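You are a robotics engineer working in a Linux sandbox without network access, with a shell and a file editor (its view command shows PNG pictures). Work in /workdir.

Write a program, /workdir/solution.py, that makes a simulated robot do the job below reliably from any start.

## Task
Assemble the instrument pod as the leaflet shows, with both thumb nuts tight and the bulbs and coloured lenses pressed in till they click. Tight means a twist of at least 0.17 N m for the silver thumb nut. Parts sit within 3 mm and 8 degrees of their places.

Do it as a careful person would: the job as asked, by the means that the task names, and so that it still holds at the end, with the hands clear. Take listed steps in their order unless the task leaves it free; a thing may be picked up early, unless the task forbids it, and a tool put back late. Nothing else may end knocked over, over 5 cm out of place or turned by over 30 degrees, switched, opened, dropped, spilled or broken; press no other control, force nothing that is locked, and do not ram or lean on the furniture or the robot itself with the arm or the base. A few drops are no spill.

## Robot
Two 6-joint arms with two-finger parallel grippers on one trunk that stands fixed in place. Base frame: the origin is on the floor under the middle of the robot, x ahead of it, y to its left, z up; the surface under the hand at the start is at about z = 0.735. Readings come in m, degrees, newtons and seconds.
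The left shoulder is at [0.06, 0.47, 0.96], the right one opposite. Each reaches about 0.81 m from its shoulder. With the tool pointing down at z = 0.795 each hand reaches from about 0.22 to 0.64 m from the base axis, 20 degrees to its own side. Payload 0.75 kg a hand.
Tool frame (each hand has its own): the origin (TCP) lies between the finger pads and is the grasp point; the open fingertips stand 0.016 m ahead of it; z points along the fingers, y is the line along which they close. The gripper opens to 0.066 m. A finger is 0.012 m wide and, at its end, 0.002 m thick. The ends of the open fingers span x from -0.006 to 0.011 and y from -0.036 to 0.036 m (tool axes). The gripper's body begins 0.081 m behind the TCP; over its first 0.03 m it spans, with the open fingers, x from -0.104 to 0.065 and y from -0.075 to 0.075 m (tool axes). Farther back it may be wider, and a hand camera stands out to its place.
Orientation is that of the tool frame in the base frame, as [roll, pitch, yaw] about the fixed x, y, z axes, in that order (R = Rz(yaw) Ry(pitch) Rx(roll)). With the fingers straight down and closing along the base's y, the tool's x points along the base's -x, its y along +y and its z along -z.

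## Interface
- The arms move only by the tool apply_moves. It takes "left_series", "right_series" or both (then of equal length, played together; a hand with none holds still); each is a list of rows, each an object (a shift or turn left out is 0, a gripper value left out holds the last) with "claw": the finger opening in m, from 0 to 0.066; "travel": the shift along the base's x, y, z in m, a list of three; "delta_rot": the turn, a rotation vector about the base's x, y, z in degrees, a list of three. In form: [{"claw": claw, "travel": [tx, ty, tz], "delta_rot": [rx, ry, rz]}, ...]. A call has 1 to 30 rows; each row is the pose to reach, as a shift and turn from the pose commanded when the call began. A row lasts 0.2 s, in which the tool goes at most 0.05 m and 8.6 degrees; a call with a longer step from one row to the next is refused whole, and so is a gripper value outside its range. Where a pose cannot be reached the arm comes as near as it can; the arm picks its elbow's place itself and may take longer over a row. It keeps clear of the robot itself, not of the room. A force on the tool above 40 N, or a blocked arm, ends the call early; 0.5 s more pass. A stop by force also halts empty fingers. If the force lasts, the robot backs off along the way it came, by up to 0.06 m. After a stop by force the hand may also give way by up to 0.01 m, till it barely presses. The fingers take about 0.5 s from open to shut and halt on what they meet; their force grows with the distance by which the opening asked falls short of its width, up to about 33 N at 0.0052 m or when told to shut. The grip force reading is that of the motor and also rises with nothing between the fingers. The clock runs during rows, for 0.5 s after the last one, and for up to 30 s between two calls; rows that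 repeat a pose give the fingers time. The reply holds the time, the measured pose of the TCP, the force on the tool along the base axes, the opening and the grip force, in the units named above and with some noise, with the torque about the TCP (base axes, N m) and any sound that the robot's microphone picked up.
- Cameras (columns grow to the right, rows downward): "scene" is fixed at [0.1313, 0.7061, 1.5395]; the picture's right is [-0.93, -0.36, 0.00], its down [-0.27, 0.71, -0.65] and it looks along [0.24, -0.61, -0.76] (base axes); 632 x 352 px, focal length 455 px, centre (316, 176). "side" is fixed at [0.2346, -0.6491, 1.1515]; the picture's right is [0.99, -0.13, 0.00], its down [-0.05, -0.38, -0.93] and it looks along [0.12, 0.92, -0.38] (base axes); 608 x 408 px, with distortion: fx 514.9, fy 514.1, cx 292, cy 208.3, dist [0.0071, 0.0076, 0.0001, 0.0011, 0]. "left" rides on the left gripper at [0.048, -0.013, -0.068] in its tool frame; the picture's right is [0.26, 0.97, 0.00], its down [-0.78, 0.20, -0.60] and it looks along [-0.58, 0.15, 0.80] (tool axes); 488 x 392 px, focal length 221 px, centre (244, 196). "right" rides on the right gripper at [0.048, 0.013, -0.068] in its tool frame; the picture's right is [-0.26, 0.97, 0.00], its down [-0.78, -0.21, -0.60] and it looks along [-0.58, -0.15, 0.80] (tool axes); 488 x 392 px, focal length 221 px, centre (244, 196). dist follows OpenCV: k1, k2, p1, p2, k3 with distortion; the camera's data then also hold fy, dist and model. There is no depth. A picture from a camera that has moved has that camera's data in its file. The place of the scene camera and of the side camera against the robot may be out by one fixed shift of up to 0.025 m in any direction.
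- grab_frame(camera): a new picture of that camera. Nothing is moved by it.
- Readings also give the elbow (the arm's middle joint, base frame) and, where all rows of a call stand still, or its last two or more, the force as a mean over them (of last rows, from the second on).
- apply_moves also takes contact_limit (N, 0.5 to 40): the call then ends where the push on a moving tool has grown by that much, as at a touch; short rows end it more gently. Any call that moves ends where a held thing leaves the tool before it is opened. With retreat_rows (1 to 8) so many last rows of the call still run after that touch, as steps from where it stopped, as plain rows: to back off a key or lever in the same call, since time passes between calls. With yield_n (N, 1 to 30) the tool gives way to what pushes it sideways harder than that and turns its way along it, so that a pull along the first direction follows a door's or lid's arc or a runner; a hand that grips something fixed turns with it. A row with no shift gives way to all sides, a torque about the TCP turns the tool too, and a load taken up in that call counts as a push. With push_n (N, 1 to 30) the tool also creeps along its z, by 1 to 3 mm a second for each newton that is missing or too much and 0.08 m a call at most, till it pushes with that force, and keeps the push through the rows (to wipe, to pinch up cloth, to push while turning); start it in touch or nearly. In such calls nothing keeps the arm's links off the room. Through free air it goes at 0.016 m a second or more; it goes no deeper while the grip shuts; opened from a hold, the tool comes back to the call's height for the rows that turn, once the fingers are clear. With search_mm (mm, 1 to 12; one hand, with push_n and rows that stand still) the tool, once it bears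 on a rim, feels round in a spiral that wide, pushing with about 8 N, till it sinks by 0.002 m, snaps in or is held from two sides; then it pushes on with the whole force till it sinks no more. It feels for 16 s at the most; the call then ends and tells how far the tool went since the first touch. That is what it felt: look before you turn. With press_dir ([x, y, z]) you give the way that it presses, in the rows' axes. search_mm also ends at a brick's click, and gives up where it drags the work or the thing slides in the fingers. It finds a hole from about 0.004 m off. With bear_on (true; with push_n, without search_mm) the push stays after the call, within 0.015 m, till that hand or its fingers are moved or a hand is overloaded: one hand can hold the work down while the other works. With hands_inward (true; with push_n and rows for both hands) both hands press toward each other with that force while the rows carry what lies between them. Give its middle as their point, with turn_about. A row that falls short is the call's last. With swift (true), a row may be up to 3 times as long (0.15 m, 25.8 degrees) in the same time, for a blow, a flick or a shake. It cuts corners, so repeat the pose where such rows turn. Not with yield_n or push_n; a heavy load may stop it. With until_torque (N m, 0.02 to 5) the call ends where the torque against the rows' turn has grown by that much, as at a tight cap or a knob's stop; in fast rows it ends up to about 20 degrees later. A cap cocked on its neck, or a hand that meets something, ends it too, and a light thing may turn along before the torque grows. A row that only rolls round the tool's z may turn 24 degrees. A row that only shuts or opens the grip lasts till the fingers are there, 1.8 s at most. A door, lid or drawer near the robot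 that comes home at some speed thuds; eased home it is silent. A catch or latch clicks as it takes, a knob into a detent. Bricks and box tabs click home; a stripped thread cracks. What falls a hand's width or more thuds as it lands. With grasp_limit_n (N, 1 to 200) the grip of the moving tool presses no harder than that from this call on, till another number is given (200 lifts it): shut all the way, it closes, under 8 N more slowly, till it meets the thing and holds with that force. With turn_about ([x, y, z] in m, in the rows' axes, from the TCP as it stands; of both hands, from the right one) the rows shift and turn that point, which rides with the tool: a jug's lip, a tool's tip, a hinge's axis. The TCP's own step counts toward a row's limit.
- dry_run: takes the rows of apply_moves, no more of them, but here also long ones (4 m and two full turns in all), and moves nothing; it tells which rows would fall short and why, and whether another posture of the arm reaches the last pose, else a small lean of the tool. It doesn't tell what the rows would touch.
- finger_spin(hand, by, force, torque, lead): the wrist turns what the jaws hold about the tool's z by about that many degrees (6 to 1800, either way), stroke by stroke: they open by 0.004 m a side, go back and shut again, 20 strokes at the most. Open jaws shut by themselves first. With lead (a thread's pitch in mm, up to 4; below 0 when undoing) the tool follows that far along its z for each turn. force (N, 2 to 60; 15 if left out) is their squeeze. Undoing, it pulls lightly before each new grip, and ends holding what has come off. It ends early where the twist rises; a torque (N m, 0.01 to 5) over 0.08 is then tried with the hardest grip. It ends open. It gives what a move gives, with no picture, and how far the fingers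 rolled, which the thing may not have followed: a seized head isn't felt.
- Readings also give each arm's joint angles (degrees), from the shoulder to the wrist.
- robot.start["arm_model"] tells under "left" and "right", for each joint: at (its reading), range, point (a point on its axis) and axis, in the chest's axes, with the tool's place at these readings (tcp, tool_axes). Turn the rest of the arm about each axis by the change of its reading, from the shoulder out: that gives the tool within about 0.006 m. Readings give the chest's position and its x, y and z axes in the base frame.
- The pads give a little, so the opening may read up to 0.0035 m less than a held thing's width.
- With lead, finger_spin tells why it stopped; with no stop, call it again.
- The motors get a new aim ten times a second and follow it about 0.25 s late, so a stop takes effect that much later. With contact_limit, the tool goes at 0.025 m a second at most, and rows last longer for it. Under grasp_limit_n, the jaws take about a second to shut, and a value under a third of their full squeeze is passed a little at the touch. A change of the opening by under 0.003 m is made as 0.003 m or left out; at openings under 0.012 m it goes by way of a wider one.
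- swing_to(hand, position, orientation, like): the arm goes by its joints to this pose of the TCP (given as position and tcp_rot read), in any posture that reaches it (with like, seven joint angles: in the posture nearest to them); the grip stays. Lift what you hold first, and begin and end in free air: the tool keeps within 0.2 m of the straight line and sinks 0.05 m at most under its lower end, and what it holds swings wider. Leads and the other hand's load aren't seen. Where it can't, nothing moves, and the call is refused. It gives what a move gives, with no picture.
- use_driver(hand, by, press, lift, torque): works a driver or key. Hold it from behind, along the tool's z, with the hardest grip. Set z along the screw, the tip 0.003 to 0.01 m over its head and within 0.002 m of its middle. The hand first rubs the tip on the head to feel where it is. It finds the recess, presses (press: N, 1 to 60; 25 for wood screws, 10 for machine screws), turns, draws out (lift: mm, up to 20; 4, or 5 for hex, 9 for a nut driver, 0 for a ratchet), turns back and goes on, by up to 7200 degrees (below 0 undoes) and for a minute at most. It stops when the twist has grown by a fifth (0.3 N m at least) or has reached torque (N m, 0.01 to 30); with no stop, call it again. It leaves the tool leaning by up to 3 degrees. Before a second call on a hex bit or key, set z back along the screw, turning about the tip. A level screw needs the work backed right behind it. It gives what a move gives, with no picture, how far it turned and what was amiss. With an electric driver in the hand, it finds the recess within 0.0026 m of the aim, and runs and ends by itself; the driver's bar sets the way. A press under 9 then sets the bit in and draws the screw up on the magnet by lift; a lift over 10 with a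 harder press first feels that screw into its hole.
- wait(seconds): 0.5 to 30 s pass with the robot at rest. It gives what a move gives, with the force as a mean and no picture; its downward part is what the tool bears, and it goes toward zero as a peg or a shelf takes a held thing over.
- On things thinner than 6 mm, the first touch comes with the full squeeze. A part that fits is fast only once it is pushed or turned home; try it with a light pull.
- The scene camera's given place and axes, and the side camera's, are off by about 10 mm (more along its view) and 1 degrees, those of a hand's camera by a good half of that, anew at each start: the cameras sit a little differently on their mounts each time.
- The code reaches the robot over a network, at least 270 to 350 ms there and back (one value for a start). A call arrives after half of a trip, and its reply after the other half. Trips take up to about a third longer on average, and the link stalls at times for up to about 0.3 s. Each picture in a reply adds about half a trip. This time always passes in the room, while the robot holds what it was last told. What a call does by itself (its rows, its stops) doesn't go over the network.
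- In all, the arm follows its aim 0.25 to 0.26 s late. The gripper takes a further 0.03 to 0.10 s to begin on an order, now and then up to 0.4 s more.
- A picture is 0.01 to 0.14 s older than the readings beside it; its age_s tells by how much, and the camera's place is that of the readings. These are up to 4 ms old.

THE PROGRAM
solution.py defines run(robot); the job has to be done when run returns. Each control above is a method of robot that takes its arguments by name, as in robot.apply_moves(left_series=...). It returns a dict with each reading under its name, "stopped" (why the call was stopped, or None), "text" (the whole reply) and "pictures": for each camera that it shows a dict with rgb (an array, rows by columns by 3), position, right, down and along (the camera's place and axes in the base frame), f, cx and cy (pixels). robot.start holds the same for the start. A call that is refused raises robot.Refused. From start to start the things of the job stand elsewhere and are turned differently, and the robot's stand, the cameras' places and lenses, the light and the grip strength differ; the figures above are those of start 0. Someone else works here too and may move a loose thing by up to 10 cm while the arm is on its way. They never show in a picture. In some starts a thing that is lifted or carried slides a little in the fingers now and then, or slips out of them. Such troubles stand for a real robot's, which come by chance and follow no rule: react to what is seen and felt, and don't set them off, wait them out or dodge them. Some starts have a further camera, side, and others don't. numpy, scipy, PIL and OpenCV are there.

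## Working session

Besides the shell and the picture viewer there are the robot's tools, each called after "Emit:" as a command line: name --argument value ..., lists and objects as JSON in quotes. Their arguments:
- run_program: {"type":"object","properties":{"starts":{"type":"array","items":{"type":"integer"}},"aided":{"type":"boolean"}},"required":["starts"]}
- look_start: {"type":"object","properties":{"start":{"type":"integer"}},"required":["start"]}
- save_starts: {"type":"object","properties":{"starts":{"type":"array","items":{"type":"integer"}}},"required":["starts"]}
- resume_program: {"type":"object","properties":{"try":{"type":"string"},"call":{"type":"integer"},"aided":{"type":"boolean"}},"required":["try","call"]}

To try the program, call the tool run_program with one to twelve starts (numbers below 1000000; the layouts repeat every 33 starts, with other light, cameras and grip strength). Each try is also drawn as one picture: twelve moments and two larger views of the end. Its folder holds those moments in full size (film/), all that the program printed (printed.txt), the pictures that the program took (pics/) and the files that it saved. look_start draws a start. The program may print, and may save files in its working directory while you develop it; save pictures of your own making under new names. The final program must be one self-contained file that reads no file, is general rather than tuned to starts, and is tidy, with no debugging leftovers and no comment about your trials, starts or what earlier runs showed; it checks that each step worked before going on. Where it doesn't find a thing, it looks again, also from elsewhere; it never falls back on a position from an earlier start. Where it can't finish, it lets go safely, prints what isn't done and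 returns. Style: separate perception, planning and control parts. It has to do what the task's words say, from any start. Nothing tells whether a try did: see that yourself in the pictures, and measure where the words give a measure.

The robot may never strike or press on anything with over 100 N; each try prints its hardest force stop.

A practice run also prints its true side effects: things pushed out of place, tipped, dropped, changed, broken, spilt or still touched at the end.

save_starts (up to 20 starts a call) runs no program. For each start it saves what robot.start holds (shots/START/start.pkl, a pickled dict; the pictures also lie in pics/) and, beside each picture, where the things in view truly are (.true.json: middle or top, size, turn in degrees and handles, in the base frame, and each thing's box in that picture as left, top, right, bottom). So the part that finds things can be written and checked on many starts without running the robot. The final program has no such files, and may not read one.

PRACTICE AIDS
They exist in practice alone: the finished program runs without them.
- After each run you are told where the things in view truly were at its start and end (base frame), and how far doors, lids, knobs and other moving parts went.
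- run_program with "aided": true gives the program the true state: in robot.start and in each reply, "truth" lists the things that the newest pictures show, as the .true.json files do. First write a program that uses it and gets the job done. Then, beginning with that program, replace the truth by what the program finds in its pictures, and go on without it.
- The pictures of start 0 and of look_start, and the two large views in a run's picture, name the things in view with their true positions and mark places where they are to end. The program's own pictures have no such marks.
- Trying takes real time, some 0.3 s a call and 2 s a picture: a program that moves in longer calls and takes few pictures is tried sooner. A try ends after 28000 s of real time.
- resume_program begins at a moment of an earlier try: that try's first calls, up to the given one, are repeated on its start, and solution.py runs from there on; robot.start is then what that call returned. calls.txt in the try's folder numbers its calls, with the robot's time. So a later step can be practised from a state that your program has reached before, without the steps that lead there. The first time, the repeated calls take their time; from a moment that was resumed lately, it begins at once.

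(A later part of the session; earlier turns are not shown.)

```bash
cd /workdir && wc -l src/*.py && diff -r src src_026 | head -120 && ls runs | tail -20
```

```text
   198 src/a_geometry.py
   168 src/b_edges.py
   106 src/c_shapes.py
   262 src/d_calibration.py
   531 src/e_parts.py
   542 src/f_planning.py
   348 src/g_control.py
   538 src/h_task.py
  2693 total
diff -r src/f_planning.py src_026/f_planning.py
302,311c302,303
< def shutting_room(tool, width, opening, obstacles):
<     """Least distance of the obstacles from the space that the fingers pass through as they shut on a part."""
<     swept = faces(np.vstack([finger_corners(width)[0], finger_corners(opening)[0]]))
<     local = carry(inv(tool), obstacles[np.linalg.norm(obstacles - tool[:3, 3], axis=1) < 0.1])
<     local[:, 1] = abs(local[:, 1])
<     return (local @ swept[:, :3].T + swept[:, 3]).max(1).min(initial=1)
< 
< 
< def roomy_opening(tool, width, obstacles, skin, graze):
<     """The opening with which the hand best comes down over a part's skin and shuts, and the cost of the tightness."""
---
> def roomy_opening(tool, width, obstacles, graze):
>     """The opening with which the hand best comes down to a pose and leaves it, and the cost of the tightness."""
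317,318c309
<             fingers, body = clearance(poses, opening, np.vstack([obstacles, skin])).min(1)
<             fingers = min(fingers, shutting_room(tool, width, opening, obstacles))
---
>             fingers, body = clearance(poses, opening, obstacles).min(1)
359,361c350,352
<         cost, self.openings[pose, grip, spin] = roomy_opening(
<             self.poses[pose] @ self.ways[grip, spin], self.grips[grip].width, self.obstacles,
<             carry(self.poses[pose], self.kind.skin), self.taking * 1.2 * MM)
---
>         obstacles = np.vstack([self.obstacles, carry(self.poses[pose], self.kind.skin)])
>         cost, self.openings[pose, grip, spin] = roomy_opening(self.poses[pose] @ self.ways[grip, spin],
>                                                               self.grips[grip].width, obstacles, self.taking * 1.2 * MM)
diff -r src/g_control.py src_026/g_control.py
280,284d279
<     def pinch(self):
<         """Shuts the fingers slowly and lightly at first, so that a part which they only just catch is not flung."""
<         for force in (5, 200):
<             self.link.call("apply_moves", **{self.hand + "_series": [{"claw": 0.0}]}, grasp_limit_n=force)
< 
026_start139
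026_start143
026_start148
026_start149
026_start157
026_start162
026_start163
026_start164
028_start10
028_start12
028_start16
028_start17
028_start19
028_start2
028_start26
028_start3
028_start4
028_start5
028_start6
028_start9
```

```bash
cd /workdir && cat src/f_planning.py
```

```text
# ======================================================================================
# Planning: room for the hand
# ======================================================================================

HAND_BODY = [box_corners((-28, 34), (-76, 76), (-112, -70)), box_corners((20, 66), (-28, 28), (-92, -60)),
             box_corners((-106, -20), (-24, 24), (-152, -98)), box_corners((-36, 36), (-36, 36), (-235, -110))]
BODY_FACES = [faces(corners) for corners in HAND_BODY]
FINGER_FACES = faces(FINGER_HULL * MM)
HAND_BALLS = MM * np.array([
    (3, 35, 10, 8), (3, -35, 10, 8), (3, 42, -30, 24), (3, -42, -30, 24), (3, 45, -90, 34), (3, -45, -90, 34),
    (45, 0, -78, 36), (-78, 0, -125, 34), (0, 0, -140, 40), (0, 0, -190, 40)])
KEEP_OUT_FRONT = 0.177
STAND_NORMALS = turn(2, np.linspace(0, 90, 6) * DEG)[:, :2, 0].T
ARM_GAP = 0.02
FINGERTIPS = np.array([3.6, 0, 15.6]) * MM
SAFE_HEIGHT = 0.068
TUCKED = np.array([0, -15, 110, 0, 0, 0]) * DEG


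def wall(outline, bottom, top):
    """Points (m) on an upright wall that follows an outline (mm)."""
    return np.vstack([np.c_[outline[0], np.full(len(outline[0]), z)] for z in np.arange(top, bottom, -9.0)]) * MM


def lattice(x, y, z, step):
    return np.array(list(itertools.product(*(np.arange(a, b + 1, step) for a, b in (x, y, z))))) * MM


def fixed_obstacles():
    """The racks, the board's edge, and the room taken by the leaflet and the things at the table's ends."""
    leaflet = lattice((0, 0), (-330, 330), (20, 280), 22)
    leaflet[:, 0] = 0.215 + 0.5 * leaflet[:, 2]
    racks = [wall(rounded_box(x, y, *RACK_HALF, 1, 3), 2, 10) for x, y, _ in RACKS]
    return np.vstack([*racks, wall(rounded_box(*BOARD, 1, 3), -1, 0), leaflet,
                      lattice((60, 330), (440, 530), (40, 130), 30), lattice((200, 350), (-510, -420), (20, 110), 30)])


FIXED_OBSTACLES = fixed_obstacles()
TALL_OBSTACLES = FIXED_OBSTACLES[FIXED_OBSTACLES[:, 2] > 0.015]


def ground_under(points):
    """The height of the table, the board or a rack under some points."""
    on_rack = np.min([box_distance(points, x, y, *RACK_HALF) for x, y, _ in RACKS], 0) < -1.5
    return np.where(on_rack, 10 * MM, floor_height(points))


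def clearance(poses, opening, obstacles):
    """Least distance of the fingers and of the hand's body from the obstacles or the floor, for each pose."""
    poses = np.asarray(poses).reshape(-1, 4, 4)
    result = np.zeros((2, len(poses)))
    middles = poses[:, :3, 3] - 0.1 * poses[:, :3, 2]
    near = np.all((obstacles > middles.min(0) - 0.17) & (obstacles < middles.max(0) + 0.17), 1)
    points = np.c_[obstacles[near], np.ones(near.sum())].astype(np.float32).T
    for k, T in enumerate(poses):
        local = inv(T).astype(np.float32) @ points
        local = local[:, (abs(local[0] + 0.02) < 0.11) & (abs(local[1]) < 0.1) & (abs(local[2] + 0.1) < 0.14)]
        body = min((F @ local).max(0).min(initial=1) for F in BODY_FACES)
        local[1] = abs(local[1]) - opening / 2
        fingers = (FINGER_FACES @ local).max(0).min(initial=1)
        for row, (room, corners) in enumerate(((fingers, finger_corners(opening)), (body, HAND_BODY))):
            corners = carry(T, np.vstack(corners))
            result[row, k] = min(room, (corners[:, 2] - ground_under(corners)).min())
    return result


def arm_balls(hand, q):
    """The middles of balls round the hand and the forearm, in the robot's frame."""
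    frames = joint_frames(hand, q)
    elbow, wrist, tool = frames[2][..., None, :3, 3], frames[3][..., None, :3, 3], frames[-1]
    forearm = wrist + (elbow - wrist) * np.linspace(0.2, 1, 5)[:, None]
    return np.concatenate([placed(tool, HAND_BALLS[:, :3]), forearm], -2)


def arms_apart(balls, others):
    """For each posture of one arm, its least distance from the other arm in any of its postures."""
    radii = np.r_[HAND_BALLS[:, 3], [0.05] * 5]
    distances = cdist(balls.reshape(-1, 3), others.reshape(-1, 3)) - np.resize(radii, others.size // 3)
    return (distances.min(1).reshape(balls.shape[:-1]) - radii).min(-1)


def stand_room(tools, front, opening):
    """Distance of the hand from the edge of the robot's stand, for tool poses in the arm's frame."""
    return np.min([((placed(tools, corners)[..., ::2] - (front, STAND_TOP + 3 * MM)) @ STAND_NORMALS).min(-2).max(-1)
                   for corners in (*finger_corners(opening), *HAND_BODY)], 0)


def body_room(calibration, q, opening):
    """Room to spare between the hand and the robot itself: truly, and by the readings, which the robot goes by."""
    read, true = forward(calibration.hand, q), inv(calibration.base()) @ calibration.tool(q)
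    around = placed(read, HAND_BALLS[:, :3]) - shoulder(calibration.hand)
    around[..., 2] = np.maximum(around[..., 2] - 0.05, 0)
    return np.min([stand_room(read, KEEP_OUT_FRONT, opening),
                   stand_room(true, calibration.stand_front + 2 * MM, opening),
                   (np.linalg.norm(around, axis=-1) - 0.112 - HAND_BALLS[:, 3]).min(-1)], 0)


def strain(calibration, q, opening, spare=0.0):
    """How awkward postures are: near a limit, the straight elbow or wrist, or the robot. Inf if impossible."""
    margin = np.minimum(q - JOINT_LIMITS[:, 0], JOINT_LIMITS[:, 1] - q).min(-1)
    stretch, bend, room = q[..., 2], abs(calibration.wrist_bend(q)), np.zeros(margin.shape)
    possible = (margin > 1.5 * DEG) & (stretch > 22 * DEG) & (bend > 10 * DEG)
    room[possible] = body_room(calibration, q[possible], opening) - spare
    cost = (ramp(margin, 25 * DEG, 4 * DEG) ** 2 + 2 * (margin < 4 * DEG) + 2 * ramp(margin, 4 * DEG, 1.5 * DEG)
            + 3 * ramp(stretch, 55 * DEG, 22 * DEG) ** 2 + 3 * ramp(bend, 35 * DEG, 10 * DEG) ** 2
            + 2 * ramp(room, 0.025, 0) ** 2)
    return np.where(room > 0, cost, np.inf)


def postures(calibration, poses, opening, lift=0.0, spare=0.0):
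    """For each pose the easier of the arm's two postures, and its strain there and on a lift from there."""
    options = []
    for bend in (1, -1):
        q = [calibration.joints(shift(h * Z) @ poses, bend) for h in sorted({0.0, lift})]
        steady = abs(q[-1] - q[0]).max(-1) < 45 * DEG
        cost = np.max([strain(calibration, p, opening, spare) for p in q], 0)
        options.append((q[0], np.where(steady, cost + 0.3 * ramp(abs(q[0][..., 3]), 60 * DEG, 170 * DEG), np.inf)))
    (q_a, cost_a), (q_b, cost_b) = options
    return np.where((cost_a <= cost_b)[..., None], q_a, q_b), np.minimum(cost_a, cost_b)


def heading_to(calibration, point):
    d = point - calibration.shoulder()
    return np.arctan2(d[1], d[0])


def viewpoints(calibration, start, target, distance, yaw, tilt, opening, load):
    """Postures, the best first, in which the camera sees the target clear of the fingers and the stand.

    The yaw is counted from the arm's own heading to the target.
    """
    yaws, tilts = (a.ravel() * DEG for a in np.meshgrid(np.arange(-40, 41, 10), np.arange(-30, 31, 5)))
    spot = carry(calibration.mount(), distance * unit(np.array([0, -0.36, 1])))
    poses = tool_pose(target, heading_to(calibration, target) + yaw + yaws, tilt + tilts) @ shift(-spot)
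    poses = shift(np.maximum(SAFE_HEIGHT - lowest(poses, opening, load), 0)[:, None] * Z) @ poses
    q, cost = postures(calibration, poses, opening, spare=0.012)
    cost = 0.3 * cost + (yaws / (25 * DEG)) ** 2 + (tilts / (15 * DEG)) ** 2
    cost += 0.2 * np.nan_to_num(abs(q - start).max(1))
    if target[2] < SAFE_HEIGHT:
        cost[calibration.past_stand((poses @ calibration.mount())[:, :3, 3], target) < 0.01] = np.inf
    cost[clearance(poses, opening, TALL_OBSTACLES).min(0) < 0.015] = np.inf
    order = np.argsort(cost)[:25]
    return q[order[np.isfinite(cost[order])]]


def lowest(poses, opening, load):
    """Height of the lowest point of the hand and its load (corners in the tool frame)."""
    corners = np.vstack([*finger_corners(opening), *HAND_BODY, load])
    return (poses[..., 2, :3] @ corners.T).min(-1) + poses[..., 2, 3]


def overhead(pose, opening, load):
    """The pose straight above the given one at which the hand and its load pass over everything."""
    return shift(max(SAFE_HEIGHT - lowest(pose, opening, load), 0) * Z) @ pose


def with_crossings(stops):
    """Adds two stops wherever the wrist passes through straight, between which only the wrist bends."""
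    result = stops[:1]
    for a, b in zip(stops, stops[1:]):
        if a[4] * b[4] < 0:
            middle = a + (b - a) * a[4] / (a[4] - b[4])
            result += [middle + np.sign(q[4]) * 4 * DEG * np.eye(6)[4] for q in (a, b)]
        result.append(b)
    return result


def roomy(room):
    """Whether a way keeps a finger's width of room, or about as much as it has at its ends."""
    return room.min() >= min(room[0], room[-1], 0.012) - 2 * MM


def route(calibration, start, goal, opening, load, other_arm):
    """Joint waypoints between which the hand and its load stay in free air; None if there are none."""
    floor = min(SAFE_HEIGHT, *lowest(calibration.tool(np.array([start, goal])), opening, load)) - 4 * MM
    for retreat in (0, 0.15, 0.3, 0.6, 1):
        ends = [q + retreat * (TUCKED - q) * (0, 1, 1, 0, 0, 0) for q in (start, goal)]
        stops = [start, *ends, goal] if retreat else [start, goal]
        stops = with_crossings(stops) if len(load) else stops
        path = np.vstack([np.linspace(a, b, 2 + int(abs(b - a).max() / (6 * DEG))) for a, b in zip(stops, stops[1:])])
        poses, apart = calibration.tool(path), arms_apart(arm_balls(calibration.hand, path), other_arm)
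        if (lowest(poses, opening, load).min() >= floor and apart.min() >= min(apart[0] - 2 * MM, ARM_GAP)
                and roomy(body_room(calibration, path, opening))
                and roomy(clearance(poses, opening, TALL_OBSTACLES).min(0))):
            return stops[1:]
    return None


# ======================================================================================
# Planning: which hand takes a part how, and where it is set down on the way if need be
# ======================================================================================

SPINS = turn(2, np.arange(0, 360, 15) * DEG)
APPROACH = 0.07
STOP_COST = 1.5
NUT_WIDTH = 24.5 * MM


@dataclass(eq=False)
class Grip:
    """A way to hold a part: the tool's pose in its frame, its width there, and the costs of taking and fitting it so.

    The open hand comes down at the approach pose; if that is askew, the part lines up as the fingers shut.
    """
    tool: np.ndarray
    approach: np.ndarray
    width: float
    taking: float
    fitting: float = np.inf


@dataclass
class Handling:
    """The grips for a kind of part, makeshift ones for tight spots, how it can rest on a level top, and its weight."""
    grips: list
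    makeshifts: list
    rests: list
    weight: float


def grip_at(point, bite, azimuth=0, pitch=0, aside=0):
    """The tool's pose in a part's frame when the fingertips reach past a point by the bite (mm, degrees)."""
    tips = tool_pose(np.array(point) * MM, azimuth * DEG, pitch * DEG) @ shift(np.array([aside, 0, bite]) * MM)
    return tips @ shift(-FINGERTIPS)


def fitting_grips(point, bite, width, azimuths, pitches):
    """At the seat the camera should look down on the part, which it does at a negative pitch."""
    return [Grip(*[grip_at(point, bite, azimuth, pitch)] * 2, width, 0,
                 0.3 * ((pitch + 15) / 45) ** 2 + 2 * ramp(pitch, 0, 30) if abs(pitch) <= 55 else np.inf)
            for azimuth in azimuths for pitch in pitches]


def makeshifts_across(heights, bites, width, pitches, skews=(0,), cost=0.6):
    """Grips across a part's axis; the shallower and the more askew, the less sure."""
    grips = []
    for z, bite, pitch, skew in itertools.product(heights, bites, pitches, skews):
        tool = grip_at((0, 0, z), bite, 0, pitch)
        grips.append(Grip(tool, shift(z * MM * Z) @ turn(0, skew * DEG) @ shift(-z * MM * Z) @ tool, width,
                          cost + 0.3 * (bites[0] - bite) + abs(skew) / 30))
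    return grips


def makeshifts_along(kind, bites):
    """Grips from end to end."""
    return [Grip(*[shift(kind.middle) @ turn(0, np.pi / 2) @ grip_at(0 * Z, bite, azimuth, 0, aside)] * 2, kind.height,
                 0.8 + 0.3 * (bites[0] - bite) + abs(aside) / 6)
            for azimuth in (0, 180) for bite in bites for aside in (0, 3, -3)]


def peg_handling(kind):
    """Fingers that shut on the stem may catch the head's rim instead, so that grip's width lies between the two.

    A peg may be put down head first and aslant, since it then topples onto its side.
    """
    head, pitches = 2 * kind.radius, np.r_[-165, -142.5:-44:7.5, 45:143:7.5, 165, 180]
    makeshifts = (makeshifts_across((10, 16), (2, 0.5), head, pitches, (0, 20, -20, 40, -40))
                  + makeshifts_across((0,), (5, 3.5, 2), head - 2.4 * MM, pitches[abs(pitches) > 90], cost=1.8)
                  + makeshifts_along(kind, (2.5, 1)))
    aslant = settled(kind, (turn(1, 130 * DEG) @ shift(-kind.middle))[None], floor_height)[0]
    return Handling(fitting_grips((0, 0, 14.5), 2, head, [0], np.arange(-150, 151, 7.5)), makeshifts,
                    [kind.lying, aslant], 0.05)


def gauge_handling(kind, bite, weight):
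    width, azimuths = 2 * kind.radius, np.arange(0, 360, 15)
    return Handling(fitting_grips((0, 0, 26), bite, width, azimuths, np.arange(-45, 46, 15)), [], [np.eye(4)], weight)


HANDLING = {
    **{kind: peg_handling(kind) for kind in (BULB, *LENSES.values())},
    GAUGES[0]: gauge_handling(GAUGES[0], 7, 1.0),
    GAUGES[1]: gauge_handling(GAUGES[1], 11, 0.5),
    NUT: Handling(fitting_grips((0, 0, 8), 3.5, NUT_WIDTH, [0], np.arange(-135, 136, 7.5)),
                  makeshifts_across((9, 11.5), (3, 1.5), NUT_WIDTH, np.arange(-135, 136, 3.75))
                  + makeshifts_across((4.5,), (3, 1.5), NUT_WIDTH, np.r_[-135:-89:7.5, 90:136:7.5])
                  + makeshifts_along(NUT, (-2, -5)), [np.eye(4), NUT.lying], 0.3),
    FASCIA: Handling(fitting_grips((*BAR[:2], 25), 3, 2 * BAR[3] * MM, [0, 180], np.arange(-45, 46, 7.5)), [],
                     [np.eye(4)], 1.0),
}


def pod_skin():
    studs = [wall(circle(x, y, r, 8), bottom, top) for x, y in STUDS for r, bottom, top in ((3, 30, 50), (6, 5, 30))]
    rings = [wall(circle(0, y, outer - 1, 50), 11, 11.7) for y, _, outer in GAUGE_RINGS]
    sockets = [wall(circle(x, y, 7, 14), 10, SOCKET_TOP) for x, y in SOCKETS]
    rim = [wall(rounded_box(0, 0, 43 - d, 112 - d, 27 - d, 3), bottom, POD_RIM) for d, bottom in ((0, 2), (3, 17))]
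    return np.vstack([*studs, *rings, *sockets, *rim, lattice((-36, 36), (-100, 100), (3, 3), 6)])


POD_SKIN = pod_skin()


def obstacles_for(scene, part):
    """Points on everything but the given part."""
    return np.vstack([FIXED_OBSTACLES, carry(scene.pod, POD_SKIN),
                      *(carry(p.pose, p.kind.skin) for p in scene.parts if p is not part)])


def shutting_room(tool, width, opening, obstacles):
    """Least distance of the obstacles from the space that the fingers pass through as they shut on a part."""
    swept = faces(np.vstack([finger_corners(width)[0], finger_corners(opening)[0]]))
    local = carry(inv(tool), obstacles[np.linalg.norm(obstacles - tool[:3, 3], axis=1) < 0.1])
    local[:, 1] = abs(local[:, 1])
    return (local @ swept[:, :3].T + swept[:, 3]).max(1).min(initial=1)


def roomy_opening(tool, width, obstacles, skin, graze):
    """The opening with which the hand best comes down over a part's skin and shuts, and the cost of the tightness."""
    poses = shift(np.outer((0, 0.07, 0.15, 0.4, 1), APPROACH * Z)) @ tool
    best = (np.inf, None)
    for spare, cost in ((12 * MM, 0), (18 * MM, 0.2), (8 * MM, 0.3), (5 * MM, 1.2)):
        opening = min(width + spare, MAX_OPENING)
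        if cost < best[0]:
            fingers, body = clearance(poses, opening, np.vstack([obstacles, skin])).min(1)
            fingers = min(fingers, shutting_room(tool, width, opening, obstacles))
            if fingers > -graze and body > 3 * MM - graze:
                best = min(best, (cost + 4 * ramp(fingers, 1.2 * MM, -1.2 * MM) + ramp(body, 10 * MM, 0), opening))
    return best


def likeness(poses, other):
    """1 where poses equal another, falling to 0 at some 30 degrees or 4 cm from it."""
    return ramp(np.linalg.norm((poses - other) * (1, 1, 1, 20), axis=(1, 2)), 0.8, 0)


class Sites:
    """The costs of having each hand, with each grip, at some poses of a part. A round part is gripped at any spin.

    Where a part is to be taken from, the hand may also lean sideways and brush what is beside it. Poses like those
    in which a hand has failed before (misses, for each hand) cost more.
    """

    def __init__(self, calibrations, kind, grips, poses, obstacles, misses, taking=False):
        self.kind, self.grips, self.poses, self.obstacles, self.taking = kind, grips, poses, obstacles, taking
        self.ways = (SPINS[:1] if kind.keyed else SPINS) @ np.array([grip.approach if taking else grip.tool
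                                                                     for grip in grips])[:, None]
        roll, rise = (np.einsum("pi,gsi->pgs", poses[:, 2, :3], self.ways[..., :3, axis]) for axis in (1, 2))
        usable = np.argwhere((abs(roll) < (0.6 if taking else 0.1)) & (-rise > np.cos(61 * DEG)))
        self.costs = np.full((len(calibrations), *roll.shape), np.inf, np.float32)
        opening = min(grips[0].width + 12 * MM, MAX_OPENING)
        for batch in np.array_split(usable, 1 + len(usable) // 4000):
            pose, grip, spin = batch.T
            tools = poses[pose] @ self.ways[grip, spin]
            awkward = 0.8 * (1 + tools[:, 2, 2]) + 2 * abs(tools[:, 2, 1]) + [taking * grips[g].taking for g in grip]
            for cost, calibration, missed in zip(self.costs, calibrations, misses):
                cost[pose, grip, spin] = (postures(calibration, tools, opening, APPROACH)[1] + awkward
                                          + sum(2 * likeness(tools, miss) for miss in missed))
        self.best = self.costs.min(-1)
        self.openings = {}

    def confirm(self, hand, pose, grip):
        """Adds the cost of tightness to the best spin; says whether that had been done already."""
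        spin = self.costs[hand, pose, grip].argmin()
        if (pose, grip, spin) in self.openings:
            return True
        cost, self.openings[pose, grip, spin] = roomy_opening(
            self.poses[pose] @ self.ways[grip, spin], self.grips[grip].width, self.obstacles,
            carry(self.poses[pose], self.kind.skin), self.taking * 1.2 * MM)
        self.costs[:, pose, grip, spin] += cost
        self.best[:, pose, grip] = self.costs[:, pose, grip].min(-1)
        return False

    def best_grips(self, count):
        found = []
        while len(found) < count and np.isfinite(self.best).any():
            hand, pose, grip = np.unravel_index(self.best.argmin(), self.best.shape)
            if self.confirm(hand, pose, grip):
                found.append(self.grips[grip])
                self.best[..., grip] = np.inf
        return found

    def choice(self, hand, pose, grip):
        """The part's pose, spun to suit the grip, and the opening."""
        spin = self.costs[hand, pose, grip].argmin()
        return self.poses[pose] @ SPINS[spin], self.openings[pose, grip, spin]


def resting_places(part, obstacles):
    """Poses in which a part can be set down in the open, and the costs of their crowding.

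    Only a part that is head down may be set down so.
    """
    kind = part.kind
    rests = [rest for rest in HANDLING[kind].rests if rest[2, 2] > -0.1 or part.pose[2, 2] < -0.7]
    low = cKDTree(obstacles[obstacles[:, 2] > 0.5 * MM][:, :2])
    spots = lattice((-100, 140), (-260, 260), (0, 0), 20 if kind is FASCIA else 40)
    poses = np.array([level(p, yaw) @ rest for rest in rests for p in spots
                      for yaw in np.arange(0, 360 if kind.keyed or rest[2, 2] < 0.5 else 1, 30) * DEG])
    points = placed(poses, kind.skin[::max(1, len(kind.skin) // 150)])
    room = low.query(points[..., :2], distance_upper_bound=0.05)[0].min(1)
    return poses[room > 0.012], ramp(room[room > 0.012], 0.03, 0.012)


@dataclass
class Transfer:
    """One carry of a part: the hand by index, the grip, and the part's poses and the openings at both ends."""
    hand: int
    grip: Grip
    start: np.ndarray
    opening: float
    goal: np.ndarray
    release: float
    final: bool
    cost: float


def cheapest_chain(start, finish, bias, least_stops, rests=None, crowding=0):
    """The first carry of the cheapest chain from the start to the finish, with up to two stops at the rests.

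    Without a start, the part is held already.
    """
    grips = finish.grips
    while True:
        values, stops = [finish.best[:, 0] + [grip.fitting for grip in grips]], []
        for _ in range(2 if rests else 0):
            onward = (rests.best + values[-1][:, None] + [np.inf if grip.taking else 0 for grip in grips])
            onward = onward.transpose(1, 0, 2).reshape(len(rests.poses), -1)
            via = rests.best + (onward.min(1) + crowding + STOP_COST)[:, None]
            stops.append((via.argmin(1), onward.argmin(1)))
            values.append(via.min(1))
        total = (start.best[:, 0] if start else 0) + bias + np.array(values)
        total[:least_stops] = np.inf
        if not np.isfinite(total.min()):
            return None
        legs, hand, grip = np.unravel_index(total.argmin(), total.shape)
        chain, holder = [], (hand, grip)
        for place_for, holder_for in reversed(stops[:legs]):
            place = place_for[holder]
            chain.append((rests, holder[0], place, holder[1]))
            holder = divmod(holder_for[place], len(grips))
            chain.append((rests, holder[0], place, holder[1]))
        chain.append((finish, holder[0], 0, holder[1]))
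        if (not start or start.confirm(hand, 0, grip)) and all([sites.confirm(*key) for sites, *key in chain]):
            first = start.choice(hand, 0, grip) if start else (None, None)
            return Transfer(hand, grips[grip], *first, *chain[0][0].choice(*chain[0][1:]), legs == 0, total.min())


def plan_transfer(calibrations, part, seat, obstacles, misses, bias, held=None):
    """The first carry on a part's way to its seat. bias is a cost for each hand; held is the grip, if it is held.

    A gauge that has toppled is stood on the board first, where its dial shows how it is turned.
    """
    kind, pose = part.kind, part.pose
    least_stops = int(kind.keyed and pose[2, 2] < 0.5)

    def sites(grips, poses, taking=False):
        return Sites(calibrations, kind, grips, poses, obstacles, misses, taking)

    def chain(grips, *rests):
        first = np.where([held in (None, grip) for grip in grips], np.array(bias)[:, None], np.inf)
        start = None if held else sites(grips, pose[None], True)
        return cheapest_chain(start, sites(grips, seat[None]), first, least_stops, *rests)

    handling = HANDLING[kind]
    transfer = chain(handling.grips)
    if transfer is None or transfer.cost > STOP_COST + 1:
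        grips = handling.grips
        if handling.makeshifts and not held:
            grips = grips + sites(handling.makeshifts, pose[None], True).best_grips(6)
        places, crowding = resting_places(part, obstacles)
        transfer = chain(grips, sites(grips, places), crowding)
    if transfer is None:
        raise Failed(f"no way was found to bring the {kind.name} to its place")
    return transfer


# ======================================================================================
# Planning: pressing with shut fingers, and turning a nut while the other hand holds the pod down
# ======================================================================================

TURNING_OPENING = 0.036
SHORT_STROKE = np.linspace(8, -8, 5)
BRACE_SPOTS = np.array([(x * side, y, COVER) for side in (1, -1) for x, y in (
    (22, 92), (30, 78), (35, 20), (30, -30), (31, -53), (28, -75), (22, -92))]) * MM


def plan_press(calibration, spots, spot_costs, other_arm, obstacles):
    """The cost and the best pose in which shut fingers press down on one of some spots, clear of the other arm."""
    index, yaws, tilts = (a.ravel() for a in np.meshgrid(np.arange(len(spots)), np.arange(-90, 91, 15) * DEG,
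                                                         np.arange(-45, 46, 7.5) * DEG))
    lower_edge = FINGERTIPS + np.clip(tilts / (15 * DEG), -1, 1)[:, None] * 4.5 * MM * X
    poses = tool_pose(spots[index], heading_to(calibration, spots[0]) + yaws, tilts) @ shift(-lower_edge)
    q, cost = postures(calibration, poses, 0, 0.035)
    usable = np.flatnonzero(np.isfinite(cost + spot_costs[index]))
    if len(usable):
        apart = arms_apart(arm_balls(calibration.hand, q[usable]), other_arm)
        cost = (cost + spot_costs[index] + tilts ** 2 + 0.1 * yaws ** 2)[usable]
        cost += np.where(apart > ARM_GAP + 5 * MM, 3 * ramp(apart, 0.06, ARM_GAP) ** 2, np.inf)
        raised = obstacles[obstacles[:, 2] > spots[0, 2] + 2 * MM]
        for k in np.argsort(cost)[:min(60, np.isfinite(cost).sum())]:
            pose = poses[usable[k]]
            if clearance(pose, 0, raised)[0, 0] > 3 * MM and clearance(pose, 0, obstacles)[1, 0] > 8 * MM:
                return cost[k], pose
    return np.inf, None


@dataclass
class Teamwork:
    """The hand that turns a nut, by index, its lean and half its stroke (degrees), and the other hand's pose.

    The turning hand's yaws are in degrees from straight ahead of its shoulder.
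    """
    hand: int
    lean: float
    half: float
    brace: np.ndarray = None

    def poses(self, calibration, nut, yaws):
        """The tool's poses on the nut at some yaws."""
        grip = grip_at((0, 0, 10), 3.5, 0, self.lean, FINGERTIPS[0] / MM * ramp(self.lean, 30, 0))
        return level(nut, heading_to(calibration, nut) + yaws * DEG) @ grip

    def short_stroke(self, calibration, nut):
        """The yaws of a short stroke in which the fingers keep the pod from swinging about the other hand."""
        line = carry(self.brace, FINGERTIPS) - nut
        along = wrap(2 * (np.arctan2(line[1], line[0]) - heading_to(calibration, nut))) / 2 / DEG
        room = self.half - SHORT_STROKE[0]
        return np.clip(along, -room, room) + SHORT_STROKE


def plan_teamwork(calibrations, pod, nut, obstacles):
    """The best way for the two hands to tighten the nut at a place. A hand that leans reaches farther."""
    options = []
    for hand, lean, half in itertools.product(range(2), (0, 15, 22, 30, 38, 45), (108, 80, 60, 45, 30)):
        team, worker = Teamwork(hand, lean, half), calibrations[hand]
        poses = team.poses(worker, nut, np.linspace(half, -half, 11))
        q = worker.joints(poses, 1)
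        cost = strain(worker, np.vstack([q, worker.joints(shift(0.03 * Z) @ poses[:1], 1)]), TURNING_OPENING).max()
        options.append((cost + lean / 15 + 60 / half, team, poses, q))
    spots = carry(pod, BRACE_SPOTS)
    lever = np.linalg.norm(spots - nut, axis=1)
    for cost, team, poses, q in sorted(options, key=lambda option: option[0]):
        if np.isfinite(cost) and clearance(poses, TURNING_OPENING, obstacles)[1].min() > 6 * MM:
            helper, balls = calibrations[1 - team.hand], arm_balls(calibrations[team.hand].hand, q)
            spot_costs = np.where(lever > 0.06, 3 * ramp(lever, 0.17, 0.05), np.inf)
            team.brace = plan_press(helper, spots, spot_costs, balls, obstacles)[1]
            if team.brace is not None:
                return team
    raise Failed("the hands cannot both get to the pod")
```

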